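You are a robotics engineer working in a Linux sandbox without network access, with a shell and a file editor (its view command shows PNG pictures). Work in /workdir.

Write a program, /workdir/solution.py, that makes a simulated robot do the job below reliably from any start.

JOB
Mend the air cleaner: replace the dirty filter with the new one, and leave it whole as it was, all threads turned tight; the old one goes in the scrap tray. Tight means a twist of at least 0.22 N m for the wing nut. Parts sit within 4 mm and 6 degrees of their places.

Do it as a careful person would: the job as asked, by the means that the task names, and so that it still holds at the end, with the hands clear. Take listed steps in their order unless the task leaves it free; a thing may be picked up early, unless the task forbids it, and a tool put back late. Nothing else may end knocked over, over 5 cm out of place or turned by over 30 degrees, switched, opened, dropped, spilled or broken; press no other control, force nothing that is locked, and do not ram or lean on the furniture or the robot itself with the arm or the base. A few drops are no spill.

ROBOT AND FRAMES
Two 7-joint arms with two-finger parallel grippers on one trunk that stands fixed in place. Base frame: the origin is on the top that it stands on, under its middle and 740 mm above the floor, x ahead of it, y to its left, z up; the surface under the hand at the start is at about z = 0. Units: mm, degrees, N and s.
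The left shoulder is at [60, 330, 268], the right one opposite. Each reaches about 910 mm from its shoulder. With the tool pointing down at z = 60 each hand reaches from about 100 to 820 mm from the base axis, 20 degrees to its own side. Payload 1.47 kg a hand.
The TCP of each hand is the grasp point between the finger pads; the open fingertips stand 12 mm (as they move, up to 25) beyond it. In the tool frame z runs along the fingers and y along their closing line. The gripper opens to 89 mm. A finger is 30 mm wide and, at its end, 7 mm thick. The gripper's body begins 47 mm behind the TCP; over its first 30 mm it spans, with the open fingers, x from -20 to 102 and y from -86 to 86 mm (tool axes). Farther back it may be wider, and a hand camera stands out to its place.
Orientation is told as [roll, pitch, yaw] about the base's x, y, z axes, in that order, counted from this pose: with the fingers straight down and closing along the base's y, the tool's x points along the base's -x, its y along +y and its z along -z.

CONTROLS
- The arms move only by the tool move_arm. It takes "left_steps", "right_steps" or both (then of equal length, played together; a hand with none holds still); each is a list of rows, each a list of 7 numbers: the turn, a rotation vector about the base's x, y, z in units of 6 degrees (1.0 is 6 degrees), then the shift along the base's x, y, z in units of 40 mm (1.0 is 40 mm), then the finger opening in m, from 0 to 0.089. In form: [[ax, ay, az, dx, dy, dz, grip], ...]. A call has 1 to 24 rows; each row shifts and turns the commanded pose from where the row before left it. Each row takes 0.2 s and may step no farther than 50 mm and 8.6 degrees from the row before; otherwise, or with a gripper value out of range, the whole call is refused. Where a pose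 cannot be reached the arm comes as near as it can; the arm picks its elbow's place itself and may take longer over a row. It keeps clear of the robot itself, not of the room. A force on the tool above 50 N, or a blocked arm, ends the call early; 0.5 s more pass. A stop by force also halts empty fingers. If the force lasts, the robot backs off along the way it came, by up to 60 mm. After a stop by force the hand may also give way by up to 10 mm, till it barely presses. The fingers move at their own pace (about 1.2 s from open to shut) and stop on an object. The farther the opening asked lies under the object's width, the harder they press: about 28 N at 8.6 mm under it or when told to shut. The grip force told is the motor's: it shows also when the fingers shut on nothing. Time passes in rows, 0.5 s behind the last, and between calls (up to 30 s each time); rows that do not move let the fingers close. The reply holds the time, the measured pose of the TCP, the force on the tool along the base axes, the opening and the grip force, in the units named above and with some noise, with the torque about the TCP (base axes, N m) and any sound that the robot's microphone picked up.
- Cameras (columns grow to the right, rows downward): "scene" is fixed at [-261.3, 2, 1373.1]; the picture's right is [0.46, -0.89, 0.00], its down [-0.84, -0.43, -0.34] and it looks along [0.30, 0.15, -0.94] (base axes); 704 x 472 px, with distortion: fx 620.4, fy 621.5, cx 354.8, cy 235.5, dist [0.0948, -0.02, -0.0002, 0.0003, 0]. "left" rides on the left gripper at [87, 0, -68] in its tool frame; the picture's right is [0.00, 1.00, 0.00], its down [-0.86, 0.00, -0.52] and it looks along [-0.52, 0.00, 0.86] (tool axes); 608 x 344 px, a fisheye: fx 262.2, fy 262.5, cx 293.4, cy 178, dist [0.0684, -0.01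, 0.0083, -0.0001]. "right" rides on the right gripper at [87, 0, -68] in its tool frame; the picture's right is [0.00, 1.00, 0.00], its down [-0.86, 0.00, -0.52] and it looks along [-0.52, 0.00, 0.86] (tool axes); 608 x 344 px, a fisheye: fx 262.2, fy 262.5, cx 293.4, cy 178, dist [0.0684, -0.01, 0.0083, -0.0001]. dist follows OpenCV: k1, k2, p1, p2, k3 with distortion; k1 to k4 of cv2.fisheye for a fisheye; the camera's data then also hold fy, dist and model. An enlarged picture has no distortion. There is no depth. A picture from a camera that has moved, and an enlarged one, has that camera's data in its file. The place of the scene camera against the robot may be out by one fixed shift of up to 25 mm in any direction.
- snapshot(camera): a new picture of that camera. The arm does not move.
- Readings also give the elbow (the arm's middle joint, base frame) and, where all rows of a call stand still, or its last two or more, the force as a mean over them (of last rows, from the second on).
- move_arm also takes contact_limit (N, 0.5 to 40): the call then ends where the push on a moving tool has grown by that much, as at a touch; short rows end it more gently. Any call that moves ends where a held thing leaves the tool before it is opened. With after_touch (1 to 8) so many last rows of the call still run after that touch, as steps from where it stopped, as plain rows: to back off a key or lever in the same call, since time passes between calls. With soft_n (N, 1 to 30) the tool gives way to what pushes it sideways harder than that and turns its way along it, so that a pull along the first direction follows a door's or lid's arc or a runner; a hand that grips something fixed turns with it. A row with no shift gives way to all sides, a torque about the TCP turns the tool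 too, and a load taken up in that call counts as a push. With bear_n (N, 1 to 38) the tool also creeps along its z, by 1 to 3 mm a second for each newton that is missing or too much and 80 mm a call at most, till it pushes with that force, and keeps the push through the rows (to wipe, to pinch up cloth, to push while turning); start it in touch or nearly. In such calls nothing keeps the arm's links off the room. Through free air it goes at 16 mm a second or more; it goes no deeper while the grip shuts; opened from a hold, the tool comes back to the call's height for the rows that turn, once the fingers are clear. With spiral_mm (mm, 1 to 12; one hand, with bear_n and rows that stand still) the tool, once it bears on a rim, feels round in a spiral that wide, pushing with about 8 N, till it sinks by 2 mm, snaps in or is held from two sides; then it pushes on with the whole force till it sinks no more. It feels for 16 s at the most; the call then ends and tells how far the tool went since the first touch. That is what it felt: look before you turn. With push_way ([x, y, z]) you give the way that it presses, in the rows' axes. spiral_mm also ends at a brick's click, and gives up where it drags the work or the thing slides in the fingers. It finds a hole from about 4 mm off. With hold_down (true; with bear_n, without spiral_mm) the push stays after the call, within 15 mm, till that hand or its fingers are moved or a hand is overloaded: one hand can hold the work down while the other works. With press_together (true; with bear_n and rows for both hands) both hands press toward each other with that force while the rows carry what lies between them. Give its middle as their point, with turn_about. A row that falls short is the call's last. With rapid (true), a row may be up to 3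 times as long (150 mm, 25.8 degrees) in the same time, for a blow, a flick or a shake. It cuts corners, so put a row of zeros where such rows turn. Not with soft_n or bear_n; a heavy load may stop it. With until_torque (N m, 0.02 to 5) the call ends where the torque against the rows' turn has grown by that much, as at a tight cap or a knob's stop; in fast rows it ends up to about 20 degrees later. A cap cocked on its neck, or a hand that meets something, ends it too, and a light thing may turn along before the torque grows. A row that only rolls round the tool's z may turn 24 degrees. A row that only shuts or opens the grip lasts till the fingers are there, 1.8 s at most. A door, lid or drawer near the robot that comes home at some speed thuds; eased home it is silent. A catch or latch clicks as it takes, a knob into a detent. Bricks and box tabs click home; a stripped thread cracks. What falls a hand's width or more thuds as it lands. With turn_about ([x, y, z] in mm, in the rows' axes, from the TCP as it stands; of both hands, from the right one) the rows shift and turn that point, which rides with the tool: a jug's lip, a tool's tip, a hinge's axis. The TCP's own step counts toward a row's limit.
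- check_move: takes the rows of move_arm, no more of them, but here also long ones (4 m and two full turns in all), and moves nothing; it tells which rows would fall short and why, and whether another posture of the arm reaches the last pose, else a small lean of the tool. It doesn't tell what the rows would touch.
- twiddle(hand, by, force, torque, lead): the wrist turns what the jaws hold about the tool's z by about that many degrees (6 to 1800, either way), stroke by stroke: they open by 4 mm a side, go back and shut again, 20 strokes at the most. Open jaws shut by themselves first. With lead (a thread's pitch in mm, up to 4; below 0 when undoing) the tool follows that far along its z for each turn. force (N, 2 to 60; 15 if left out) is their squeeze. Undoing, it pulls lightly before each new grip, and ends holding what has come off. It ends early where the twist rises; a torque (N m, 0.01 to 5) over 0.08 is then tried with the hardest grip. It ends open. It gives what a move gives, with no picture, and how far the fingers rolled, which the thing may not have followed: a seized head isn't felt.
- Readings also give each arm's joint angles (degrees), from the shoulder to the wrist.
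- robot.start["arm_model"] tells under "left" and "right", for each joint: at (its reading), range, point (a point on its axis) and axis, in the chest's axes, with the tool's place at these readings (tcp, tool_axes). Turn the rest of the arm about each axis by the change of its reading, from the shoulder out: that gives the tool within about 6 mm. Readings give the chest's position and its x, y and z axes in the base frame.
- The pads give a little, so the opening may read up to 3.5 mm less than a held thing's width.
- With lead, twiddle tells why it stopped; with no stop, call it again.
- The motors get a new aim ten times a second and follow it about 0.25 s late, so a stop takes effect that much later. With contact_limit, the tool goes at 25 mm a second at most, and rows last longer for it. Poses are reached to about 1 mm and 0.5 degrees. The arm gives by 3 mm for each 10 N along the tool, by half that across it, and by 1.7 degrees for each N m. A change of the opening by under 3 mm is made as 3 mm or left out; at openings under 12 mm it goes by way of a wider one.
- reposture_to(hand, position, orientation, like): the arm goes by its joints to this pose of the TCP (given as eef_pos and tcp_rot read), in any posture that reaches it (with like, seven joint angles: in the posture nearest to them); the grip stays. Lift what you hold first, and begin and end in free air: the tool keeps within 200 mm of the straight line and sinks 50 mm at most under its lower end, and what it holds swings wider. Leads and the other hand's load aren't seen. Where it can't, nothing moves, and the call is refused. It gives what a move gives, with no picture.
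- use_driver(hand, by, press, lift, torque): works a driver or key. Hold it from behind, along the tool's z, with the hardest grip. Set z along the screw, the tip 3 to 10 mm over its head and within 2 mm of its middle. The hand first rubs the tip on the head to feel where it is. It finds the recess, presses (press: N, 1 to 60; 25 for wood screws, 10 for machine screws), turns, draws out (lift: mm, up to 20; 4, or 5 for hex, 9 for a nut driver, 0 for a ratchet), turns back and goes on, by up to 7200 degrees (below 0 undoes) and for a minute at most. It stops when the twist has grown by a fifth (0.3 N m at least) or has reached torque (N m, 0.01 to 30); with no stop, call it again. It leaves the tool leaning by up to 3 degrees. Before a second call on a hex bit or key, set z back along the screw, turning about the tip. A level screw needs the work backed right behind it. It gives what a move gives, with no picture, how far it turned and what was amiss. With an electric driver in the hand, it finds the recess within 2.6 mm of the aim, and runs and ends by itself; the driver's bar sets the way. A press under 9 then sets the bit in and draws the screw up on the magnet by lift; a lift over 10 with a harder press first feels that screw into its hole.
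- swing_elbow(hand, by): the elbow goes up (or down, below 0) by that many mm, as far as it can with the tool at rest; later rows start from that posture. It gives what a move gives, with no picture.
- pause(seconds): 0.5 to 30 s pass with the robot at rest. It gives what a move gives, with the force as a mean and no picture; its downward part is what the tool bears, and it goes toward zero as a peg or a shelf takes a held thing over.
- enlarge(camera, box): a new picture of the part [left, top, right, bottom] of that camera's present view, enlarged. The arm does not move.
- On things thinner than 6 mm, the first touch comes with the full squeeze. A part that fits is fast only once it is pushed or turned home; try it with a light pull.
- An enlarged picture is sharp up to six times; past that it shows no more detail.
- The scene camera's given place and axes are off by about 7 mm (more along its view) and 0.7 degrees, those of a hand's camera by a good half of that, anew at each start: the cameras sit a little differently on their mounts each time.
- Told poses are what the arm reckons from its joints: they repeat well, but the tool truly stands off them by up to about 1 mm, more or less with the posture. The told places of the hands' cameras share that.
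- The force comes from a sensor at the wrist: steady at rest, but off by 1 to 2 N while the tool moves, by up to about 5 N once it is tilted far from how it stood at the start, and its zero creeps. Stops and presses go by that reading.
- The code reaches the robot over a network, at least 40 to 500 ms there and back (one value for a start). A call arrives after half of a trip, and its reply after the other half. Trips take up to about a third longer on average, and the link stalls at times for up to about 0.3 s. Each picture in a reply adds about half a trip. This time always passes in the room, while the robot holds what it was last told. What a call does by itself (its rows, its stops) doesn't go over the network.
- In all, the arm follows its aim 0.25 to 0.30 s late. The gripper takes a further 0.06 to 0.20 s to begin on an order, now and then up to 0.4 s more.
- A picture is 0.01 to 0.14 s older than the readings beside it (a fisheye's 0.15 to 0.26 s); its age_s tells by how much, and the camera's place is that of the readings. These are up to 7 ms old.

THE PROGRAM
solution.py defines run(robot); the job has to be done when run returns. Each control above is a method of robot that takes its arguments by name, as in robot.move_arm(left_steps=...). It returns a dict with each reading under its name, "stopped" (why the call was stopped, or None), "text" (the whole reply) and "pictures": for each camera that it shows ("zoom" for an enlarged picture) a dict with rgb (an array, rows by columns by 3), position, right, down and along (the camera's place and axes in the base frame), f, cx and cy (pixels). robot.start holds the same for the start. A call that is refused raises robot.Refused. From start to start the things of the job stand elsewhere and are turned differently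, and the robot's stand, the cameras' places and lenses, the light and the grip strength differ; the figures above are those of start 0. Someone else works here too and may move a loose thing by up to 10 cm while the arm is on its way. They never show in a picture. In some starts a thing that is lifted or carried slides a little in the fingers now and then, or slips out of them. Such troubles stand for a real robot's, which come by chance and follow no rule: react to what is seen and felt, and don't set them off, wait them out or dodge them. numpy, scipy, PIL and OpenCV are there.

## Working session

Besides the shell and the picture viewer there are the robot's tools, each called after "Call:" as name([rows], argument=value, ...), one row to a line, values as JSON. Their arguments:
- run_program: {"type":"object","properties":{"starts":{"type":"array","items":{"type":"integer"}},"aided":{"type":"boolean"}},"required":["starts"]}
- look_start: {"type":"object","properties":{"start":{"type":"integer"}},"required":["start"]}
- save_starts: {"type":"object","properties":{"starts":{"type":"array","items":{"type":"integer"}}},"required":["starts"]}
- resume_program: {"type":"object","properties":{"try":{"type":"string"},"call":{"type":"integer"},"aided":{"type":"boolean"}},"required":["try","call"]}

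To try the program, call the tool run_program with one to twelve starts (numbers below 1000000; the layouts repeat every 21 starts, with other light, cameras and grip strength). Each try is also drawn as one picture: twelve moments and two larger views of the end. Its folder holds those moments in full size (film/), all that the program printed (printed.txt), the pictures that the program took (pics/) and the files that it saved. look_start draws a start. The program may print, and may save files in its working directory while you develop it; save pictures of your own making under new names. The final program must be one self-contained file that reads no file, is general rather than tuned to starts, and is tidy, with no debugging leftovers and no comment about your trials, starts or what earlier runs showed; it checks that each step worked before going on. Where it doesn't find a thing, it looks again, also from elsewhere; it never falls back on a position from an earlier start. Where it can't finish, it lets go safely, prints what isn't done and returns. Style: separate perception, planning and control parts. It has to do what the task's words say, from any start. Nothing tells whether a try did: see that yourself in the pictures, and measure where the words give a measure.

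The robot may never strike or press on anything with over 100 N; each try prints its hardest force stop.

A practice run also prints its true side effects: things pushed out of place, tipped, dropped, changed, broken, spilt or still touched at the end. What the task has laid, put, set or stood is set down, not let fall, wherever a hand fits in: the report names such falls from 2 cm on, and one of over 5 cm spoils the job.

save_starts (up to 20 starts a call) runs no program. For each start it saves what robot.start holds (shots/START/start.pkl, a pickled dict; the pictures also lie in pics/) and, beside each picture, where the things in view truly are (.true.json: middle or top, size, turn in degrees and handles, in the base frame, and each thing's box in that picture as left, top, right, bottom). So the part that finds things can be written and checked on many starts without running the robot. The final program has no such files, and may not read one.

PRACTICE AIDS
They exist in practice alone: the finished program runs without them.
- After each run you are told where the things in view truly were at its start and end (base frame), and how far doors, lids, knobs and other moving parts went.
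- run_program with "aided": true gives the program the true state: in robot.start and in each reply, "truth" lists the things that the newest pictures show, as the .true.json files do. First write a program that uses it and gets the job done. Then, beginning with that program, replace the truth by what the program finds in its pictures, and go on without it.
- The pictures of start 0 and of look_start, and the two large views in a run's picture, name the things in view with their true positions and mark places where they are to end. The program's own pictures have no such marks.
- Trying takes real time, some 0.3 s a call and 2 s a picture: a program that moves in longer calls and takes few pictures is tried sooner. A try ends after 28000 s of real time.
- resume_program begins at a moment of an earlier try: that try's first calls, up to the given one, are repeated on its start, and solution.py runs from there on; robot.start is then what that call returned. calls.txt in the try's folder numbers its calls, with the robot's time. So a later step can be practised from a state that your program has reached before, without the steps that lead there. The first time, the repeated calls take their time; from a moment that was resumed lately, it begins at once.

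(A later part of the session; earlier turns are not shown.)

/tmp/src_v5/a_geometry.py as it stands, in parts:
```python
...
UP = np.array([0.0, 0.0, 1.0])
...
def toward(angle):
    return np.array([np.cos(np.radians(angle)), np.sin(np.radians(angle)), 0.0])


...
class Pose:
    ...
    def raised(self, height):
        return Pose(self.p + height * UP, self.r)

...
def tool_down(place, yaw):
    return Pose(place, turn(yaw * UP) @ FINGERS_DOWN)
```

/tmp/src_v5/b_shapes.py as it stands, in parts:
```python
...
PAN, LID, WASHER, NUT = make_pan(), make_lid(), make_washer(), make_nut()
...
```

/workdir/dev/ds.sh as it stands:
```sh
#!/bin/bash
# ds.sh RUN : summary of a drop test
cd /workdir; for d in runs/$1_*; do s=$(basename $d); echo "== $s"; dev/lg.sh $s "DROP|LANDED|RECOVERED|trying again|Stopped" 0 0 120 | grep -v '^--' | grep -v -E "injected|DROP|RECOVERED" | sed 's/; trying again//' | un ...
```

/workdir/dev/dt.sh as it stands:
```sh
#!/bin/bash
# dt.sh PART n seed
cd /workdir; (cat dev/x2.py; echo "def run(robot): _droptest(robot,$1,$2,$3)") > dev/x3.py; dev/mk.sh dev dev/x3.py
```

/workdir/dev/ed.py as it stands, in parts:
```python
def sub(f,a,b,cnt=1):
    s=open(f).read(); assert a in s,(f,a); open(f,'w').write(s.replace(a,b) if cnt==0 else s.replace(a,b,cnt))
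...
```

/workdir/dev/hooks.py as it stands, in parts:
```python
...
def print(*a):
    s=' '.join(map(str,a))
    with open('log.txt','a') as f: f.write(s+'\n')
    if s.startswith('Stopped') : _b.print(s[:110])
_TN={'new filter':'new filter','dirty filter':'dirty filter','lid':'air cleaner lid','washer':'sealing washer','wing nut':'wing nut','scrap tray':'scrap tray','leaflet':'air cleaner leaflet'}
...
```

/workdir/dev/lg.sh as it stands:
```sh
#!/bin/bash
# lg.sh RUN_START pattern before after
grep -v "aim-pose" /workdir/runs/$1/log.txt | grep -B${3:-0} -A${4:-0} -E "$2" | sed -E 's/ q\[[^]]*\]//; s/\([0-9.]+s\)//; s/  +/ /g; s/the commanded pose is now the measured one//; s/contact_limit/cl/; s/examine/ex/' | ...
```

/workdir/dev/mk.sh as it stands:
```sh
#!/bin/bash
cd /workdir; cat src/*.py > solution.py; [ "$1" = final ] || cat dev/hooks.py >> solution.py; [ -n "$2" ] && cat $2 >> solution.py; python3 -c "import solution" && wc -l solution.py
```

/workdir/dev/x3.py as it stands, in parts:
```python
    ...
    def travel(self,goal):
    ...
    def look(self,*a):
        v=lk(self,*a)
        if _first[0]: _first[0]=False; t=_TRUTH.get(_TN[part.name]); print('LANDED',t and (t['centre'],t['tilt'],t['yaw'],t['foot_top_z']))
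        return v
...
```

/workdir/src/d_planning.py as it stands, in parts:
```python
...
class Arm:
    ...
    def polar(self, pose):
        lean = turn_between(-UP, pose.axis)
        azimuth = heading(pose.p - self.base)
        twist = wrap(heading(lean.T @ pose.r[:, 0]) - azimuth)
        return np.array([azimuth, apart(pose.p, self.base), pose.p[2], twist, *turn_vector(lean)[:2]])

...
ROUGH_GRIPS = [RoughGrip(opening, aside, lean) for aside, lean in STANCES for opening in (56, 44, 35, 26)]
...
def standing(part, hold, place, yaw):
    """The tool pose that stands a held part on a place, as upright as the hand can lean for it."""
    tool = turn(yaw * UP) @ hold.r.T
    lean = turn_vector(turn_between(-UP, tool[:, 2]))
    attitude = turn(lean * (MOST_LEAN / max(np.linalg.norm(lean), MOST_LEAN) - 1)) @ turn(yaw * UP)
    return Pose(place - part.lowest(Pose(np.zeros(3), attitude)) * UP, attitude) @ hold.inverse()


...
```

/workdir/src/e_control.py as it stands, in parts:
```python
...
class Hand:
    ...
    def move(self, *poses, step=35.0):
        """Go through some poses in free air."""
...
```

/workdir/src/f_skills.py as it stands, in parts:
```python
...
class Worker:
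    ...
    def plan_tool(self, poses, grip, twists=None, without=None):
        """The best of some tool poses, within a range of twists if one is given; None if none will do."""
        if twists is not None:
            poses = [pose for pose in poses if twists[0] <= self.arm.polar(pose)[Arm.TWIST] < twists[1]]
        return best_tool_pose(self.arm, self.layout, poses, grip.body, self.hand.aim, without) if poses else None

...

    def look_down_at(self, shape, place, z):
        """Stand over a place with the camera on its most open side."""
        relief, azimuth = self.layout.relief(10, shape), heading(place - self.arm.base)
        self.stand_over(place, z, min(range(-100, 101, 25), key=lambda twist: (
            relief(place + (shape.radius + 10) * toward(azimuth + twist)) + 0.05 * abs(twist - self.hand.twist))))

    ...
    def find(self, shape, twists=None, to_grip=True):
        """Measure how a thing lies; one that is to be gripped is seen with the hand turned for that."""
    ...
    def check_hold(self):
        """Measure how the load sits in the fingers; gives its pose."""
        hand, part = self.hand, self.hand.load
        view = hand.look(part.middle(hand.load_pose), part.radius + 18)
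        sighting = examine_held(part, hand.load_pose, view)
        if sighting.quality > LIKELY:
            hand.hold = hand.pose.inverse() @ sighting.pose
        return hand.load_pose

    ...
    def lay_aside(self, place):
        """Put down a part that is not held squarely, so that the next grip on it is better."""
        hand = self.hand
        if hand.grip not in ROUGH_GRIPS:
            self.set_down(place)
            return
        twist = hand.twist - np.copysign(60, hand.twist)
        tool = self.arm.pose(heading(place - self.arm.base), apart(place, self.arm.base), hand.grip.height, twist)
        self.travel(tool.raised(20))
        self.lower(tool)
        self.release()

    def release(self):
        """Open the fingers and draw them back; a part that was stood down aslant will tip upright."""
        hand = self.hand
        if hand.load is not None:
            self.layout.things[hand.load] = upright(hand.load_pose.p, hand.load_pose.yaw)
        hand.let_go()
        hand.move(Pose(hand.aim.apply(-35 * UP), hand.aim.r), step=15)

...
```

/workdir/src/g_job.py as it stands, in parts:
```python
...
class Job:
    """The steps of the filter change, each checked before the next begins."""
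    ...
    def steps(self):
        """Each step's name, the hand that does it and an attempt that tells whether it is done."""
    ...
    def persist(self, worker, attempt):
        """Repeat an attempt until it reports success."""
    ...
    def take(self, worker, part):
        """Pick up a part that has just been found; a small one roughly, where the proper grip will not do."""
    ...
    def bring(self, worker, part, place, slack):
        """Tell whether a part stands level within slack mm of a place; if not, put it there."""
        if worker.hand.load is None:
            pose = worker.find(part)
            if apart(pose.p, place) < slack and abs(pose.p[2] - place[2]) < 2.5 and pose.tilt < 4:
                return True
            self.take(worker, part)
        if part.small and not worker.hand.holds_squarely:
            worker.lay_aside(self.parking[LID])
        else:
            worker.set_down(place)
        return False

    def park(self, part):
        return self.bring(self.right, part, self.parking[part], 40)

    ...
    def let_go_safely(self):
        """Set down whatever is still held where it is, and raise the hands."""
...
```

```bash
cd /workdir; cat dev/ed.py; cat > /tmp/e1.py <<'E'
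exec(open('/workdir/dev/ed.py').read())
sub(K,'''    def look_down_at(self''','''    def plan_setting(self, place, twists=None):
        """The tool pose that stands the load on a place, or None if there is no room for it."""
        hand = self.hand
        poses = [standing(hand.load, hand.hold, place, yaw) for yaw in range(0, 360, 10)]
        return self.plan_tool(poses, hand.grip, twists)

    def look_down_at(self''')
sub(K,'''        hand, part = self.hand, self.hand.load
        tool = self.plan_tool([standing(part, hand.hold, place, yaw) for yaw in range(0, 360, 10)], hand.grip, twists)
''','''        hand, part, tool = self.hand, self.hand.load, self.plan_setting(place, twists)
''')
sub(K,'''        """Put down a part that is not held squarely, so that the next grip on it is better."""
        hand = self.hand
        if hand.grip not in ROUGH_GRIPS:
''','''        """Put a small part down for a better grip: upright if the hand can lean for that, else as it is held."""
        hand = self.hand
        if hand.grip not in ROUGH_GRIPS and self.plan_setting(place):
''')
sub(J,'''        if part.small and not worker.hand.holds_squarely:
''','''        if part.small and not (worker.hand.holds_squarely and worker.plan_setting(place)):
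''')
E
python3 /tmp/e1.py; awk 'length>120' src/*.py; cat dev/x2.py; dev/dt.sh WASHER 4 3
```

```text
def sub(f,a,b,cnt=1):
    s=open(f).read(); assert a in s,(f,a); open(f,'w').write(s.replace(a,b) if cnt==0 else s.replace(a,b,cnt))
def between(f,a,b,new):
    s=open(f).read(); i=s.index(a); j=s.index(b,i) if b else len(s); open(f,'w').write(s[:i]+new+s[j:])
G,S,V,P,C,K,J=['/workdir/src/'+n+'.py' for n in 'a_geometry b_shapes c_vision d_planning e_control f_skills g_job'.split()]; H='/workdir/dev/hooks.py'


# ---- drop test: drop PART at random moments of its carry, again and again
import os
def _droptest(robot,part,n,seed):
    job=Job(robot); rng=np.random.default_rng(seed+int(abs(robot.start['right_eef_pos'][0])*10)+int(robot.start['pictures']['scene']['rgb'].sum())%9973)
    armed=[None]; count=[0]; tr=Worker.travel
    def travel(self,goal):
        hand=self.hand
        if hand.load is not None and armed[0] is not None and hand.load is part and hand.holds_squarely and apart(goal.p,hand.aim.p)>100:
            share,armed[0]=armed[0],None
            poses=plan_route(self.arm,self.layout,hand.aim,goal,hand.body,16)
            k=max(int(share*len(poses)),1); hand.move(*poses[:k],step=25); count[0]+=1
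            lp=hand.load_pose; hand.opening=hand.grip.gap+7; load,hand.load=hand.load,None
            hand.stand(1); hand.follow([hand.aim.raised(45)]); hand.set_opening(0); hand.load=load
            print(f'DROP {count[0]} {part.name} from {lp.p}'); _first[0]=True
            raise Setback('(injected)')
        tr(self,goal)
    Worker.travel=travel
    _first=[False]; lk=Hand.look
    def look(self,*a):
        v=lk(self,*a)
        if _first[0]: _first[0]=False; t=_TRUTH.get(_TN[part.name]); print('LANDED',t and (t['centre'],t['tilt'],t['yaw'],t['foot_top_z']))
        return v
    Hand.look=look
    right,left=job.right,job.left
    try:
        for name,worker,attempt in job.steps():
            key={NUT:'take off the wing nut',WASHER:'take off the washer',LID:'take off the lid',DIRTY_FILTER:'put the dirty filter in the scrap tray',NEW_FILTER:'put the new filter in'}[part]
            if name!=key: job.persist(worker,attempt); continue
            if part is NEW_FILTER: home=job.layout.things[part].at_height(0).p
            job.persist(worker,attempt)
            for i in range(n):
                if part is NUT:
                    def there():
                        if right.hand.load is None:
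                            if job.layout.on_stud(right.find(NUT)): return True
                            job.take(right,NUT)
                        job.put_nut_on(); return False
                else: there=lambda: job.seat(worker,part,5)
                back=attempt if part is not NEW_FILTER else lambda: job.bring(left,part,home,20)
                for a in ((there,back) if part is not NEW_FILTER else (back,there)):
                    armed[0]=rng.uniform(.03,.97); job.persist(worker,a); print('RECOVERED')
            break
    except (Failure,Setback) as e: job.let_go_safely(); print('Stopped, because',e)
    _b.print('drops',count[0])
1765 solution.py
```

Call:
run_program(starts=[5,19,7,12,2,16], aided=true)

```text
start 5: the program ran to its end; ended at 836 s after 579 calls; force stops 0; side effects: none; picture: runs/044_start5/film.png
truly, at the start (base frame, mm): new filter middle [247.0, 454.0, 25.0], turned 68.0 degrees; air cleaner lid middle [157.0, 170.0, 71.0], turned -90.0 degrees; sealing washer middle [157.0, 170.0, 91.0], turned -90.0 degrees; wing nut middle [157.0, 170.0, 107.0], turned -90.0 degrees; cleaner scrap top [217.0, -110.0, 4.0], turned -90.0 degrees; air cleaner leaflet middle [462.0, 49.0, 133.0], turned -83.0 degrees; scrap tray middle [217.0, -110.0, 20.0], turned -90.0 degrees
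truly, at the end (base frame, mm): new filter middle [247.0, 454.0, 25.0], turned 68.0 degrees; air cleaner lid middle [157.0, 170.0, 71.0], turned -90.0 degrees; sealing washer middle [306.0, 134.0, 5.0], turned 109.0 degrees; wing nut middle [300.0, 60.0, 12.0], turned -149.0 degrees; cleaner scrap top [217.0, -110.0, 4.0], turned -90.0 degrees; air cleaner leaflet middle [462.0, 49.0, 133.0], turned -83.0 degrees; scrap tray middle [217.0, -110.0, 20.0], turned -90.0 degrees
drops 8

start 19: the program ran to its end; ended at 945 s after 620 calls; force stops 0; side effects: none; picture: runs/044_start19/film.png
truly, at the start (base frame, mm): new filter middle [208.0, 470.0, 25.0], turned -137.0 degrees; air cleaner lid middle [157.0, 170.0, 71.0], turned -90.0 degrees; sealing washer middle [157.0, 170.0, 91.0], turned -90.0 degrees; wing nut middle [157.0, 170.0, 107.0], turned -90.0 degrees; cleaner scrap top [217.0, -110.0, 4.0], turned -90.0 degrees; air cleaner leaflet middle [510.0, 67.0, 133.0], turned -96.0 degrees; scrap tray middle [217.0, -110.0, 20.0], turned -90.0 degrees
truly, at the end (base frame, mm): new filter middle [208.0, 470.0, 25.0], turned -137.0 degrees; air cleaner lid middle [157.0, 171.0, 71.0], turned -90.0 degrees; sealing washer middle [301.0, 59.0, 5.0], turned 95.0 degrees; wing nut middle [310.0, 169.0, 12.0], turned 68.0 degrees; cleaner scrap top [217.0, -110.0, 4.0], turned -90.0 degrees; scrap tray middle [217.0, -110.0, 20.0], turned -90.0 degrees; air cleaner leaflet middle [510.0, 67.0, 133.0], turned -96.0 degrees
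drops 8

start 7: the program ran to its end; ended at 765 s after 530 calls; force stops 0; side effects: none; picture: runs/044_start7/film.png
truly, at the start (base frame, mm): new filter middle [172.0, 553.0, 25.0], turned -50.0 degrees; air cleaner lid middle [157.0, 170.0, 71.0], turned -90.0 degrees; sealing washer middle [157.0, 170.0, 91.0], turned -90.0 degrees; wing nut middle [157.0, 170.0, 107.0], turned -90.0 degrees; cleaner scrap top [217.0, -110.0, 4.0], turned -90.0 degrees; air cleaner leaflet middle [505.0, 228.0, 133.0], turned -88.0 degrees; scrap tray middle [217.0, -110.0, 20.0], turned -90.0 degrees
truly, at the end (base frame, mm): new filter middle [172.0, 553.0, 25.0], turned -50.0 degrees; air cleaner lid middle [157.0, 170.0, 71.0], turned -90.0 degrees; sealing washer middle [311.0, 70.0, 5.0], turned -132.0 degrees; wing nut middle [309.0, 170.0, 12.0], turned 69.0 degrees; cleaner scrap top [217.0, -110.0, 4.0], turned -90.0 degrees; scrap tray middle [217.0, -110.0, 20.0], turned -90.0 degrees; air cleaner leaflet middle [505.0, 228.0, 133.0], turned -88.0 degrees
drops 8

start 12: the program ran to its end; ended at 948 s after 590 calls; force stops 0; side effects: none; picture: runs/044_start12/film.png
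truly, at the start (base frame, mm): new filter middle [228.0, 408.0, 25.0], turned 133.0 degrees; air cleaner lid middle [157.0, 170.0, 71.0], turned -90.0 degrees; sealing washer middle [157.0, 170.0, 91.0], turned -90.0 degrees; wing nut middle [157.0, 170.0, 107.0], turned -90.0 degrees; cleaner scrap top [217.0, -110.0, 4.0], turned -90.0 degrees; air cleaner leaflet middle [517.0, 91.0, 133.0], turned -88.0 degrees; scrap tray middle [217.0, -110.0, 20.0], turned -90.0 degrees
truly, at the end (base frame, mm): new filter middle [228.0, 408.0, 25.0], turned 133.0 degrees; air cleaner lid middle [157.0, 171.0, 71.0], turned -90.0 degrees; sealing washer middle [299.0, 60.0, 5.0], turned -60.0 degrees; wing nut middle [309.0, 168.0, 12.0], turned -106.0 degrees; cleaner scrap top [217.0, -110.0, 4.0], turned -90.0 degrees; scrap tray middle [217.0, -110.0, 20.0], turned -90.0 degrees; air cleaner leaflet middle [517.0, 91.0, 133.0], turned -88.0 degrees
drops 8

start 2: the program ran to its end; ended at 806 s after 536 calls; force stops 0; side effects: none; picture: runs/044_start2/film.png
truly, at the start (base frame, mm): new filter middle [293.0, 446.0, 25.0], turned 75.0 degrees; air cleaner lid middle [157.0, 170.0, 71.0], turned -90.0 degrees; sealing washer middle [157.0, 170.0, 91.0], turned -90.0 degrees; wing nut middle [157.0, 170.0, 107.0], turned -90.0 degrees; cleaner scrap top [217.0, -110.0, 4.0], turned -90.0 degrees; air cleaner leaflet middle [510.0, 285.0, 133.0], turned -91.0 degrees; scrap tray middle [217.0, -110.0, 20.0], turned -90.0 degrees
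truly, at the end (base frame, mm): new filter middle [293.0, 446.0, 25.0], turned 75.0 degrees; air cleaner lid middle [157.0, 171.0, 71.0], turned -90.0 degrees; sealing washer middle [300.0, 59.0, 5.0], turned 37.0 degrees; wing nut middle [310.0, 169.0, 12.0], turned 71.0 degrees; cleaner scrap top [217.0, -110.0, 4.0], turned -90.0 degrees; scrap tray middle [217.0, -110.0, 20.0], turned -90.0 degrees; air cleaner leaflet middle [510.0, 285.0, 133.0], turned -91.0 degrees
drops 8

start 16: the program ran to its end; ended at 796 s after 494 calls; force stops 0; side effects: none; picture: runs/044_start16/film.png
truly, at the start (base frame, mm): new filter middle [251.0, 397.0, 25.0], turned -163.0 degrees; air cleaner lid middle [157.0, 170.0, 71.0], turned -90.0 degrees; sealing washer middle [157.0, 170.0, 91.0], turned -90.0 degrees; wing nut middle [157.0, 170.0, 107.0], turned -90.0 degrees; cleaner scrap top [217.0, -110.0, 4.0], turned -90.0 degrees; air cleaner leaflet middle [484.0, 178.0, 133.0], turned -92.0 degrees; scrap tray middle [217.0, -110.0, 20.0], turned -90.0 degrees
truly, at the end (base frame, mm): new filter middle [251.0, 397.0, 25.0], turned -163.0 degrees; air cleaner lid middle [157.0, 170.0, 71.0], turned -90.0 degrees; sealing washer middle [310.0, 71.0, 5.0], turned -76.0 degrees; wing nut middle [310.0, 171.0, 12.0], turned 89.0 degrees; cleaner scrap top [217.0, -110.0, 4.0], turned -90.0 degrees; air cleaner leaflet middle [484.0, 178.0, 133.0], turned -92.0 degrees; scrap tray middle [217.0, -110.0, 20.0], turned -90.0 degrees
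drops 8
```

```bash
cd /workdir; dev/ds.sh 044; cat dev/js.sh dev/sw.py; dev/mk.sh dev
```

```text
== 044_start12

L ([241, 56, 5], 0, 20, [0, 9]);
L ([250, 51, 5], 0, 73, [0, 9]);
L ([300, 60, 5], 0, 149, [0, 9]);
L ([255, 93, 7], 170, 158, [0, 14]);
L ([289, 46, 5], 180, -79, [0, 9]);
L ([157, 170, 91], 180, -69, [86, 95]);
L ([277, 66, 5], 0, -57, [0, 9]);
L ([187, 134, 73], 0, -40, [68, 77]);
== 044_start16

L ([311, 72, 5], 0, -111, [0, 9]);
L ([157, 170, 91], 0, -92, [86, 95]);
L ([287, 50, 5], 0, -112, [0, 9]);
L ([283, 45, 5], 0, -109, [0, 9]);
L ([158, 170, 91], 0, -91, [86, 95]);
L ([157, 170, 91], 0, -83, [86, 95]);
L ([268, 48, 5], 0, -75, [0, 9]);
L ([191, 130, 73], 0, -56, [68, 77]);
== 044_start19

L ([302, 59, 5], 0, -157, [0, 9]);
L ([282, 47, 5], 0, 163, [0, 9]);
L ([189, 45, 5], 180, 24, [0, 9]);
L ([268, 65, 13], 90, 177, [-5, 31]);
L ([117, 157, 73], 0, -90, [68, 77]);
L ([235, 64, 5], 180, -37, [0, 9]);
L ([247, 57, 5], 180, 83, [0, 9]);
L ([157, 170, 91], 180, 94, [86, 95]);
== 044_start2

L ([244, 29, 5], 0, 134, [0, 9]);
L ([156, 170, 91], 0, 145, [86, 95]);
L ([185, 195, 73], 180, 81, [68, 77]);
L ([262, 58, 5], 0, 21, [0, 9]);
L ([260, 52, 5], 0, 23, [0, 9]);
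L ([188, 133, 73], 0, 35, [68, 77]);
L ([279, 38, 5], 0, 12, [0, 9]);
L ([209, 102, 73], 0, 33, [68, 77]);
== 044_start5

L ([299, 141, 5], 0, -81, [0, 9]);
L ([280, 144, 5], 180, -126, [0, 9]);
L ([291, 138, 5], 0, -83, [0, 9]);
L ([245, 155, 73], 0, 42, [68, 77]);
L ([203, 163, 73], 180, -24, [68, 77]);
L ([230, 159, 73], 180, 70, [68, 77]);
L ([114, 135, 81], 90, -96, [63, 99]);
L ([306, 134, 5], 180, 109, [0, 9]);
== 044_start7

L ([217, 97, 73], 0, -101, [68, 77]);
L ([157, 170, 91], 0, -82, [86, 95]);
L ([265, 45, 5], 0, -97, [0, 9]);
L ([283, 44, 5], 0, -85, [0, 9]);
L ([236, 41, 5], 180, -138, [0, 9]);
L ([254, 71, 5], 0, 18, [0, 9]);
L ([276, 69, 5], 180, -121, [0, 9]);
L ([157, 171, 91], 180, -102, [86, 95]);
#!/bin/bash
# js.sh RUN : summary of normal jobs
cd /workdir; for d in runs/$1_*; do echo "$(basename $d): $(grep -c '^Done' $d/log.txt) steps; $(grep -E 'trying again|takes|Stopped|out of reach' $d/log.txt | sed -E 's/; trying again//; s/^ +//; s/^#([0-9]+).*out of reach.*/reach#\1/' | uniq -c | sed -E 's/^ +1 //; s/^ +//' | tr '\n' ';')"; done
import sys,re,glob
sys.path.insert(0,'/tmp'); from k import *
# elbow extremes over logged runs
for f in sorted(glob.glob(f'/workdir/runs/{sys.argv[1]}*/log.txt')):
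    out={}
    for side in 'rl':
        Q=[(int(m[1]),eval(m[2])) for m in re.finditer(r'#(\d+) '+side+r' .*? q(\[[^]]*\])',open(f).read())]
        if not Q: continue
        n,q=max(Q,key=lambda x:abs(x[1][2])); out[side]=(n,q)
        if side=='r':
            E=np.array([pts(q)[3] for _,q in Q]); i=E[:,1].argmin(); out['ymin']=(Q[i][0],E[i])
    print(f.split('/')[-2],out)
1718 solution.py
```

```bash
cd /workdir; cat > dev/x5.py <<'E'


# ---- tilt test: let the washer tip off the lid's knob
def run(robot):
    job=Job(robot); right=job.right; hand=right.hand
    rng=np.random.default_rng(int(robot.start['pictures']['scene']['rgb'].sum())%9973)
    try:
        for name,worker,attempt in job.steps()[:4]: job.persist(worker,attempt)
        for i in range(5):
            def put():
                if hand.load is None:
                    right.find(WASHER); job.take(right,WASHER)
                if not hand.holds_squarely:
                    right.lay_aside(job.parking[LID]); return False
                a=rng.uniform(-150,30); r=rng.uniform(25,31)
                place=job.layout.things[PAN].p+r*toward(a)+87*UP
                tool=standing(WASHER,hand.hold,place,0); tool=tool_down(tool.p,a+180+180*(abs(right.arm.polar(tool_down(tool.p,a+180))[3])>95))
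                right.travel(tool.raised(40)); hand.move(tool.raised(1),step=10); right.release()
                print('DROP',r,a); hand.look(); t=_TRUTH.get(_TN['washer']); print('LANDED',t and (t['centre'],t['tilt'],t['yaw'],t['foot_top_z']))
                return True
            job.persist(right,put)
            job.persist(right,lambda: job.park(WASHER)); print('RECOVERED')
    except (Failure,Setback) as e: job.let_go_safely(); print('Stopped, because',e)
E
dev/mk.sh dev dev/x5.py
```

```text
1741 solution.py
```

Call:
run_program(starts=[5,19,7,12], aided=true)

```text
start 5: the program ran to its end; ended at 787 s after 550 calls; force stops 0; side effects: none; picture: runs/045_start5/film.png
truly, at the start (base frame, mm): new filter middle [247.0, 454.0, 25.0], turned 68.0 degrees; air cleaner lid middle [157.0, 170.0, 71.0], turned -90.0 degrees; sealing washer middle [157.0, 170.0, 91.0], turned -90.0 degrees; wing nut middle [157.0, 170.0, 107.0], turned -90.0 degrees; cleaner scrap top [217.0, -110.0, 4.0], turned -90.0 degrees; air cleaner leaflet middle [462.0, 49.0, 133.0], turned -83.0 degrees; scrap tray middle [217.0, -110.0, 20.0], turned -90.0 degrees
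truly, at the end (base frame, mm): new filter middle [247.0, 454.0, 25.0], turned 68.0 degrees; air cleaner lid middle [157.0, 170.0, 71.0], turned -90.0 degrees; sealing washer middle [299.0, 140.0, 5.0], turned 24.0 degrees; wing nut middle [300.0, 60.0, 12.0], turned 29.0 degrees; cleaner scrap top [217.0, -110.0, 4.0], turned -90.0 degrees; air cleaner leaflet middle [462.0, 49.0, 133.0], turned -83.0 degrees; scrap tray middle [217.0, -110.0, 20.0], turned -90.0 degrees

start 19: the program ran to its end; ended at 770 s after 516 calls; force stops 0; side effects: none; picture: runs/045_start19/film.png
truly, at the start (base frame, mm): new filter middle [208.0, 470.0, 25.0], turned -137.0 degrees; air cleaner lid middle [157.0, 170.0, 71.0], turned -90.0 degrees; sealing washer middle [157.0, 170.0, 91.0], turned -90.0 degrees; wing nut middle [157.0, 170.0, 107.0], turned -90.0 degrees; cleaner scrap top [217.0, -110.0, 4.0], turned -90.0 degrees; air cleaner leaflet middle [510.0, 67.0, 133.0], turned -96.0 degrees; scrap tray middle [217.0, -110.0, 20.0], turned -90.0 degrees
truly, at the end (base frame, mm): new filter middle [208.0, 470.0, 25.0], turned -137.0 degrees; air cleaner lid middle [157.0, 170.0, 71.0], turned -90.0 degrees; sealing washer middle [302.0, 59.0, 5.0], turned 46.0 degrees; wing nut middle [309.0, 169.0, 12.0], turned 69.0 degrees; cleaner scrap top [217.0, -110.0, 4.0], turned -90.0 degrees; scrap tray middle [217.0, -110.0, 20.0], turned -90.0 degrees; air cleaner leaflet middle [510.0, 67.0, 133.0], turned -96.0 degrees

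start 7: the program ran to its end; ended at 707 s after 505 calls; force stops 0; side effects: none; picture: runs/045_start7/film.png
truly, at the start (base frame, mm): new filter middle [172.0, 553.0, 25.0], turned -50.0 degrees; air cleaner lid middle [157.0, 170.0, 71.0], turned -90.0 degrees; sealing washer middle [157.0, 170.0, 91.0], turned -90.0 degrees; wing nut middle [157.0, 170.0, 107.0], turned -90.0 degrees; cleaner scrap top [217.0, -110.0, 4.0], turned -90.0 degrees; air cleaner leaflet middle [505.0, 228.0, 133.0], turned -88.0 degrees; scrap tray middle [217.0, -110.0, 20.0], turned -90.0 degrees
truly, at the end (base frame, mm): new filter middle [172.0, 553.0, 25.0], turned -50.0 degrees; air cleaner lid middle [157.0, 170.0, 71.0], turned -90.0 degrees; sealing washer middle [300.0, 59.0, 5.0], turned -90.0 degrees; wing nut middle [311.0, 169.0, 12.0], turned 70.0 degrees; cleaner scrap top [217.0, -110.0, 4.0], turned -90.0 degrees; scrap tray middle [217.0, -110.0, 20.0], turned -90.0 degrees; air cleaner leaflet middle [505.0, 228.0, 133.0], turned -88.0 degrees

start 12: the program ran to its end; ended at 767 s after 490 calls; force stops 0; side effects: none; picture: runs/045_start12/film.png
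truly, at the start (base frame, mm): new filter middle [228.0, 408.0, 25.0], turned 133.0 degrees; air cleaner lid middle [157.0, 170.0, 71.0], turned -90.0 degrees; sealing washer middle [157.0, 170.0, 91.0], turned -90.0 degrees; wing nut middle [157.0, 170.0, 107.0], turned -90.0 degrees; cleaner scrap top [217.0, -110.0, 4.0], turned -90.0 degrees; air cleaner leaflet middle [517.0, 91.0, 133.0], turned -88.0 degrees; scrap tray middle [217.0, -110.0, 20.0], turned -90.0 degrees
truly, at the end (base frame, mm): new filter middle [228.0, 408.0, 25.0], turned 133.0 degrees; air cleaner lid middle [157.0, 170.0, 71.0], turned -90.0 degrees; sealing washer middle [299.0, 60.0, 5.0], turned 99.0 degrees; wing nut middle [311.0, 169.0, 12.0], turned 100.0 degrees; cleaner scrap top [217.0, -110.0, 4.0], turned -90.0 degrees; scrap tray middle [217.0, -110.0, 20.0], turned -90.0 degrees; air cleaner leaflet middle [517.0, 91.0, 133.0], turned -88.0 degrees
```

```bash
cd /workdir; dev/ds.sh 045; for s in 5 19 7 12; do echo $s; dev/lg.sh 045_start$s "ex washer|examine washer" 0 0 150 | grep -v '^--' | grep -v -E "tilt (0|180|1|179) yaw -?[0-9.]+$" | head -8; done
```

```text
== 045_start12

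L ([206, 189, 73], 180, -22, [68, 77]);
L ([133, 123, 73], 0, -77, [68, 77]);
L ([137, 145, 81], 60, -123, [68, 95]);
L ([202, 190, 73], 180, -153, [68, 77]);
L ([169, 138, 81], 128, -66, [68, 94]);
== 045_start19

L ([178, 138, 81], 90, -145, [68, 94]);
L ([205, 170, 73], 0, 90, [68, 77]);
L ([204, 155, 73], 180, 161, [68, 77]);
L ([208, 193, 73], 0, 167, [68, 77]);
L ([127, 127, 73], 180, 102, [68, 77]);
== 045_start5

L ([135, 146, 81], 59, 160, [63, 99]);
L ([188, 158, 81], 55, -77, [64, 99]);the washer left the fingers;
L ([136, 144, 82], 52, -13, [65, 98]);
L ([172, 123, 73], 180, 152, [68, 77]);
L ([139, 143, 81], 122, 121, [64, 99]);
== 045_start7
the washer left the fingers;
L ([200, 188, 73], 180, 112, [68, 77]);
L ([171, 134, 81], 90, -154, [68, 94]);
L ([112, 140, 73], 0, -56, [68, 77]);
L ([147, 122, 73], 180, -10, [68, 77]);the washer left the fingers;
L ([208, 185, 73], 0, -71, [68, 77]);
5
 @250 ex washer: [134.8 144.1 78.1] tilt 9.5 yaw -82 q 0.20 TRUE [135.0, 146.0, 81.0] z[63.0, 99.0] tilt 59 yaw 160.0
 @253 ex washer: [138. 148. 77.5] tilt 0.0 yaw 17 q 0.17 TRUE [135.0, 146.0, 81.0] z[63.0, 99.0] tilt 59 yaw 160.0
 @263 ex washer: [136.7 147.7 80. ] tilt 57.4 yaw -47 q 0.81 TRUE [135.0, 146.0, 81.0] z[63.0, 99.0] tilt 59 yaw 160.0
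 @321 ex washer: [185.6 157.8 79.5] tilt 53.8 yaw 71 q 0.73 TRUE [188.0, 158.0, 81.0] z[64.0, 99.0] tilt 55 yaw -77.0
 @324 ex washer: [185.5 157.5 79.6] tilt 54.9 yaw 72 q 0.74 TRUE [188.0, 158.0, 81.0] z[64.0, 99.0] tilt 55 yaw -77.0
 @395 ex washer: [137.4 143.8 86.9] tilt 0.0 yaw 86 q 0.17 TRUE [136.0, 144.0, 82.0] z[65.0, 98.0] tilt 52 yaw -13.0
 @405 ex washer: [137.1 145.6 80.2] tilt 50.7 yaw -30 q 0.87 TRUE [136.0, 144.0, 82.0] z[65.0, 98.0] tilt 52 yaw -13.0
 @499 ex washer: [139.5 142.9 77.9] tilt 0.0 yaw 170 q 0.08 TRUE [139.0, 143.0, 81.0] z[64.0, 99.0] tilt 122 yaw 121.0
19
 @249 ex washer: [175.3 142.8 78.9] tilt 0.0 yaw -35 q 0.28 TRUE [178.0, 138.0, 81.0] z[68.0, 94.0] tilt 90 yaw -145.0
 @252 ex washer: [173.6 143.5 72.7] tilt 7.1 yaw 16 q 0.34 TRUE [178.0, 138.0, 81.0] z[68.0, 94.0] tilt 90 yaw -145.0
 @260 ex washer: [180.7 135.9 83.3] tilt 89.8 yaw -145 q 0.61 TRUE [178.0, 138.0, 81.0] z[68.0, 94.0] tilt 90 yaw -145.0
 @278 ex washer: [ 424.2 -274.7 9.4] tilt 20.7 yaw 143 q 0.40 TRUE [425.0, -275.0, 13.0] z[0.0, 26.0] tilt 90 yaw -151.0
 @290 ex washer: [ 427.1 -277.3 13.4] tilt 90.7 yaw -151 q 0.74 TRUE [425.0, -275.0, 13.0] z[0.0, 26.0] tilt 90 yaw -151.0
 @315 ex washer: [ 430.7 -280.9 1.2] tilt 0.0 yaw -165 q 0.81 
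7
 @310 ex washer: [168.8 137.6 79. ] tilt 0.0 yaw 82 q 0.26 TRUE [171.0, 134.0, 81.0] z[68.0, 94.0] tilt 90 yaw -154.0
 @320 ex washer: [168.1 137.4 81.5] tilt 91.0 yaw 26 q 0.73 TRUE [171.0, 134.0, 81.0] z[68.0, 94.0] tilt 90 yaw -154.0
 @349 ex washer: [ 480.1 -140.8 1.4] tilt 0.0 yaw -166 q 0.78 
12
 @329 ex washer: [135.5 143.1 77.8] tilt 0.0 yaw 18 q 0.17 TRUE [137.0, 145.0, 81.0] z[68.0, 95.0] tilt 60 yaw -123.0
 @332 ex washer: [146.7 152.3 79.6] tilt 0.0 yaw 3 q 0.18 TRUE [137.0, 145.0, 81.0] z[68.0, 95.0] tilt 60 yaw -123.0
 @342 ex washer: [138.9 148.3 80.1] tilt 58.0 yaw -33 q 0.80 TRUE [137.0, 145.0, 81.0] z[68.0, 95.0] tilt 60 yaw -123.0
 @442 ex washer: [170.8 131. 62.8] tilt 0.0 yaw 87 q 0.22 TRUE [169.0, 138.0, 81.0] z[68.0, 94.0] tilt 128 yaw -66.0
 @452 ex washer: [167.8 142. 79.1] tilt 52.7 yaw 27 q 0.75 TRUE [169.0, 138.0, 81.0] z[68.0, 94.0] tilt 128 yaw -66.0
```

```bash
cd /workdir; dev/mk.sh dev; rm -rf /tmp/src_v6; cp -r src /tmp/src_v6
```

```text
1718 solution.py
```

Call:
run_program(starts=[112,113,114,115,116,117,118,119,120,121,122,123])

```text
start 112: the program ran to its end; ended at 1342 s after 665 calls; force stops 0; side effects: none; picture: runs/046_start112/film.png
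truly, at the start (base frame, mm): new filter middle [172.0, 553.0, 25.0], turned -50.0 degrees; air cleaner lid middle [157.0, 170.0, 71.0], turned -90.0 degrees; sealing washer middle [157.0, 170.0, 91.0], turned -90.0 degrees; wing nut middle [157.0, 170.0, 107.0], turned -90.0 degrees; cleaner scrap top [217.0, -110.0, 4.0], turned -90.0 degrees; air cleaner leaflet middle [505.0, 228.0, 133.0], turned -88.0 degrees; scrap tray middle [217.0, -110.0, 20.0], turned -90.0 degrees
truly, at the end (base frame, mm): new filter middle [156.0, 170.0, 40.0], turned 180.0 degrees; air cleaner lid middle [157.0, 171.0, 70.0], turned -94.0 degrees; sealing washer middle [157.0, 170.0, 90.0], turned -131.0 degrees; wing nut middle [157.0, 170.0, 107.0], turned -24.0 degrees; dirty filter middle [218.0, -108.0, 29.0], turned -21.0 degrees; cleaner scrap top [217.0, -110.0, 4.0], turned -90.0 degrees

start 113: the program ran to its end; ended at 959 s after 646 calls; force stops 0; side effects: none; picture: runs/046_start113/film.png
truly, at the start (base frame, mm): new filter middle [253.0, 545.0, 25.0], turned -73.0 degrees; air cleaner lid middle [157.0, 170.0, 71.0], turned -90.0 degrees; sealing washer middle [157.0, 170.0, 91.0], turned -90.0 degrees; wing nut middle [157.0, 170.0, 107.0], turned -90.0 degrees; cleaner scrap top [217.0, -110.0, 4.0], turned -90.0 degrees; air cleaner leaflet middle [493.0, 260.0, 133.0], turned -89.0 degrees; scrap tray middle [217.0, -110.0, 20.0], turned -90.0 degrees
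truly, at the end (base frame, mm): new filter middle [157.0, 169.0, 40.0], turned -178.0 degrees; air cleaner lid middle [157.0, 170.0, 70.0], turned -85.0 degrees; sealing washer middle [157.0, 170.0, 90.0], turned -111.0 degrees; wing nut middle [157.0, 170.0, 107.0], turned -10.0 degrees; dirty filter middle [218.0, -109.0, 29.0], turned 57.0 degrees; cleaner scrap top [217.0, -110.0, 4.0], turned -90.0 degrees

start 114: the program ran to its end; ended at 971 s after 642 calls; force stops 0; side effects: none; picture: runs/046_start114/film.png
truly, at the start (base frame, mm): new filter middle [286.0, 376.0, 25.0], turned -78.0 degrees; air cleaner lid middle [157.0, 170.0, 71.0], turned -90.0 degrees; sealing washer middle [157.0, 170.0, 91.0], turned -90.0 degrees; wing nut middle [157.0, 170.0, 107.0], turned -90.0 degrees; cleaner scrap top [217.0, -110.0, 4.0], turned -90.0 degrees; air cleaner leaflet middle [509.0, 134.0, 133.0], turned -96.0 degrees; scrap tray middle [217.0, -110.0, 20.0], turned -90.0 degrees
truly, at the end (base frame, mm): new filter middle [157.0, 171.0, 40.0], turned -155.0 degrees; air cleaner lid middle [157.0, 170.0, 70.0], turned -87.0 degrees; sealing washer middle [156.0, 170.0, 90.0], turned -120.0 degrees; wing nut middle [157.0, 170.0, 107.0], turned -14.0 degrees; dirty filter middle [220.0, -109.0, 29.0], turned 64.0 degrees; cleaner scrap top [217.0, -110.0, 4.0], turned -90.0 degrees

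start 115: the program ran to its end; ended at 1049 s after 650 calls; force stops 0; side effects: none; picture: runs/046_start115/film.png
truly, at the start (base frame, mm): new filter middle [264.0, 473.0, 25.0], turned -156.0 degrees; air cleaner lid middle [157.0, 170.0, 71.0], turned -90.0 degrees; sealing washer middle [157.0, 170.0, 91.0], turned -90.0 degrees; wing nut middle [157.0, 170.0, 107.0], turned -90.0 degrees; cleaner scrap top [217.0, -110.0, 4.0], turned -90.0 degrees; air cleaner leaflet middle [504.0, 115.0, 133.0], turned -93.0 degrees
truly, at the end (base frame, mm): new filter middle [158.0, 169.0, 40.0], turned 99.0 degrees; air cleaner lid middle [158.0, 170.0, 70.0], turned -89.0 degrees; sealing washer middle [157.0, 170.0, 90.0], turned -98.0 degrees; wing nut middle [157.0, 170.0, 107.0], turned 175.0 degrees; dirty filter middle [218.0, -109.0, 29.0], turned 27.0 degrees; cleaner scrap top [217.0, -110.0, 4.0], turned -90.0 degrees

start 116: the program ran to its end; ended at 991 s after 647 calls; force stops 0; side effects: none; picture: runs/046_start116/film.png
truly, at the start (base frame, mm): new filter middle [209.0, 403.0, 25.0], turned -17.0 degrees; air cleaner lid middle [157.0, 170.0, 71.0], turned -90.0 degrees; sealing washer middle [157.0, 170.0, 91.0], turned -90.0 degrees; wing nut middle [157.0, 170.0, 107.0], turned -90.0 degrees; cleaner scrap top [217.0, -110.0, 4.0], turned -90.0 degrees; air cleaner leaflet middle [478.0, 273.0, 133.0], turned -102.0 degrees; scrap tray middle [217.0, -110.0, 20.0], turned -90.0 degrees
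truly, at the end (base frame, mm): new filter middle [156.0, 171.0, 40.0], turned -101.0 degrees; air cleaner lid middle [158.0, 170.0, 70.0], turned -86.0 degrees; sealing washer middle [157.0, 170.0, 90.0], turned -130.0 degrees; wing nut middle [157.0, 170.0, 107.0], turned -2.0 degrees; dirty filter middle [218.0, -109.0, 29.0], turned 121.0 degrees; cleaner scrap top [217.0, -110.0, 4.0], turned -90.0 degrees

start 117: the program ran to its end; ended at 1133 s after 645 calls; force stops 0; side effects: none; picture: runs/046_start117/film.png
truly, at the start (base frame, mm): new filter middle [228.0, 408.0, 25.0], turned 133.0 degrees; air cleaner lid middle [157.0, 170.0, 71.0], turned -90.0 degrees; sealing washer middle [157.0, 170.0, 91.0], turned -90.0 degrees; wing nut middle [157.0, 170.0, 107.0], turned -90.0 degrees; cleaner scrap top [217.0, -110.0, 4.0], turned -90.0 degrees; air cleaner leaflet middle [517.0, 91.0, 133.0], turned -88.0 degrees; scrap tray middle [217.0, -110.0, 20.0], turned -90.0 degrees
truly, at the end (base frame, mm): new filter middle [157.0, 170.0, 40.0], turned 44.0 degrees; air cleaner lid middle [158.0, 170.0, 70.0], turned -95.0 degrees; sealing washer middle [157.0, 170.0, 90.0], turned -3.0 degrees; wing nut middle [157.0, 170.0, 107.0], turned 10.0 degrees; dirty filter middle [219.0, -110.0, 29.0], turned -165.0 degrees; cleaner scrap top [217.0, -110.0, 4.0], turned -90.0 degrees

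start 118: the program ran to its end; ended at 986 s after 642 calls; force stops 0; side effects: none; picture: runs/046_start118/film.png
truly, at the start (base frame, mm): new filter middle [230.0, 465.0, 25.0], turned -79.0 degrees; air cleaner lid middle [157.0, 170.0, 71.0], turned -90.0 degrees; sealing washer middle [157.0, 170.0, 91.0], turned -90.0 degrees; wing nut middle [157.0, 170.0, 107.0], turned -90.0 degrees; cleaner scrap top [217.0, -110.0, 4.0], turned -90.0 degrees; air cleaner leaflet middle [464.0, 257.0, 133.0], turned -100.0 degrees; scrap tray middle [217.0, -110.0, 20.0], turned -90.0 degrees
truly, at the end (base frame, mm): new filter middle [156.0, 169.0, 40.0], turned 168.0 degrees; air cleaner lid middle [157.0, 169.0, 70.0], turned -96.0 degrees; sealing washer middle [156.0, 170.0, 90.0], turned -85.0 degrees; wing nut middle [157.0, 170.0, 107.0], turned -164.0 degrees; dirty filter middle [219.0, -109.0, 29.0], turned 42.0 degrees; cleaner scrap top [217.0, -110.0, 4.0], turned -90.0 degrees

start 119: the program ran to its end; ended at 1141 s after 664 calls; force stops 0; side effects: none; picture: runs/046_start119/film.png
truly, at the start (base frame, mm): new filter middle [202.0, 429.0, 25.0], turned 6.0 degrees; air cleaner lid middle [157.0, 170.0, 71.0], turned -90.0 degrees; sealing washer middle [157.0, 170.0, 91.0], turned -90.0 degrees; wing nut middle [157.0, 170.0, 107.0], turned -90.0 degrees; cleaner scrap top [217.0, -110.0, 4.0], turned -90.0 degrees; air cleaner leaflet middle [457.0, 212.0, 133.0], turned -94.0 degrees; scrap tray middle [217.0, -110.0, 20.0], turned -90.0 degrees
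truly, at the end (base frame, mm): new filter middle [157.0, 171.0, 40.0], turned -91.0 degrees; air cleaner lid middle [157.0, 170.0, 70.0], turned -91.0 degrees; sealing washer middle [157.0, 170.0, 90.0], turned -89.0 degrees; wing nut middle [157.0, 170.0, 107.0], turned -1.0 degrees; dirty filter middle [219.0, -109.0, 29.0], turned 41.0 degrees; cleaner scrap top [217.0, -110.0, 4.0], turned -90.0 degrees

start 120: the program ran to its end; ended at 958 s after 635 calls; force stops 0; side effects: none; picture: runs/046_start120/film.png
truly, at the start (base frame, mm): new filter middle [240.0, 544.0, 25.0], turned -96.0 degrees; air cleaner lid middle [157.0, 170.0, 71.0], turned -90.0 degrees; sealing washer middle [157.0, 170.0, 91.0], turned -90.0 degrees; wing nut middle [157.0, 170.0, 107.0], turned -90.0 degrees; cleaner scrap top [217.0, -110.0, 4.0], turned -90.0 degrees; air cleaner leaflet middle [527.0, 140.0, 133.0], turned -91.0 degrees; scrap tray middle [217.0, -110.0, 20.0], turned -90.0 degrees
truly, at the end (base frame, mm): new filter middle [157.0, 169.0, 40.0], turned 144.0 degrees; air cleaner lid middle [158.0, 171.0, 70.0], turned -82.0 degrees; sealing washer middle [157.0, 170.0, 90.0], turned -96.0 degrees; wing nut middle [157.0, 170.0, 107.0], turned -159.0 degrees; dirty filter middle [217.0, -109.0, 29.0], turned -61.0 degrees; cleaner scrap top [217.0, -110.0, 4.0], turned -90.0 degrees

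start 121: the program ran to its end; ended at 1100 s after 646 calls; force stops 0; side effects: none; picture: runs/046_start121/film.png
truly, at the start (base frame, mm): new filter middle [251.0, 397.0, 25.0], turned -163.0 degrees; air cleaner lid middle [157.0, 170.0, 71.0], turned -90.0 degrees; sealing washer middle [157.0, 170.0, 91.0], turned -90.0 degrees; wing nut middle [157.0, 170.0, 107.0], turned -90.0 degrees; cleaner scrap top [217.0, -110.0, 4.0], turned -90.0 degrees; air cleaner leaflet middle [484.0, 178.0, 133.0], turned -92.0 degrees; scrap tray middle [217.0, -110.0, 20.0], turned -90.0 degrees
truly, at the end (base frame, mm): new filter middle [158.0, 170.0, 40.0], turned 117.0 degrees; air cleaner lid middle [157.0, 171.0, 70.0], turned -90.0 degrees; sealing washer middle [157.0, 171.0, 90.0], turned -88.0 degrees; wing nut middle [157.0, 170.0, 107.0], turned 13.0 degrees; dirty filter middle [216.0, -109.0, 29.0], turned 132.0 degrees; cleaner scrap top [217.0, -110.0, 4.0], turned -90.0 degrees

start 122: the program ran to its end; ended at 957 s after 642 calls; force stops 0; side effects: none; picture: runs/046_start122/film.png
truly, at the start (base frame, mm): new filter middle [237.0, 494.0, 25.0], turned -151.0 degrees; air cleaner lid middle [157.0, 170.0, 71.0], turned -90.0 degrees; sealing washer middle [157.0, 170.0, 91.0], turned -90.0 degrees; wing nut middle [157.0, 170.0, 107.0], turned -90.0 degrees; cleaner scrap top [217.0, -110.0, 4.0], turned -90.0 degrees; air cleaner leaflet middle [462.0, 61.0, 133.0], turned -89.0 degrees; scrap tray middle [217.0, -110.0, 20.0], turned -90.0 degrees
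truly, at the end (base frame, mm): new filter middle [157.0, 169.0, 40.0], turned 97.0 degrees; air cleaner lid middle [158.0, 171.0, 70.0], turned -85.0 degrees; sealing washer middle [157.0, 170.0, 90.0], turned -109.0 degrees; wing nut middle [157.0, 170.0, 107.0], turned 171.0 degrees; dirty filter middle [219.0, -109.0, 29.0], turned 62.0 degrees; cleaner scrap top [217.0, -110.0, 4.0], turned -90.0 degrees

start 123: the program ran to its end; ended at 983 s after 647 calls; force stops 0; side effects: none; picture: runs/046_start123/film.png
truly, at the start (base frame, mm): new filter middle [218.0, 493.0, 25.0], turned -34.0 degrees; air cleaner lid middle [157.0, 170.0, 71.0], turned -90.0 degrees; sealing washer middle [157.0, 170.0, 91.0], turned -90.0 degrees; wing nut middle [157.0, 170.0, 107.0], turned -90.0 degrees; cleaner scrap top [217.0, -110.0, 4.0], turned -90.0 degrees; air cleaner leaflet middle [515.0, 191.0, 133.0], turned -93.0 degrees; scrap tray middle [217.0, -110.0, 20.0], turned -90.0 degrees
truly, at the end (base frame, mm): new filter middle [158.0, 169.0, 40.0], turned -139.0 degrees; air cleaner lid middle [157.0, 171.0, 70.0], turned -91.0 degrees; sealing washer middle [156.0, 170.0, 90.0], turned -86.0 degrees; wing nut middle [157.0, 170.0, 107.0], turned -178.0 degrees; dirty filter middle [217.0, -108.0, 29.0], turned -36.0 degrees; cleaner scrap top [217.0, -110.0, 4.0], turned -90.0 degrees
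```

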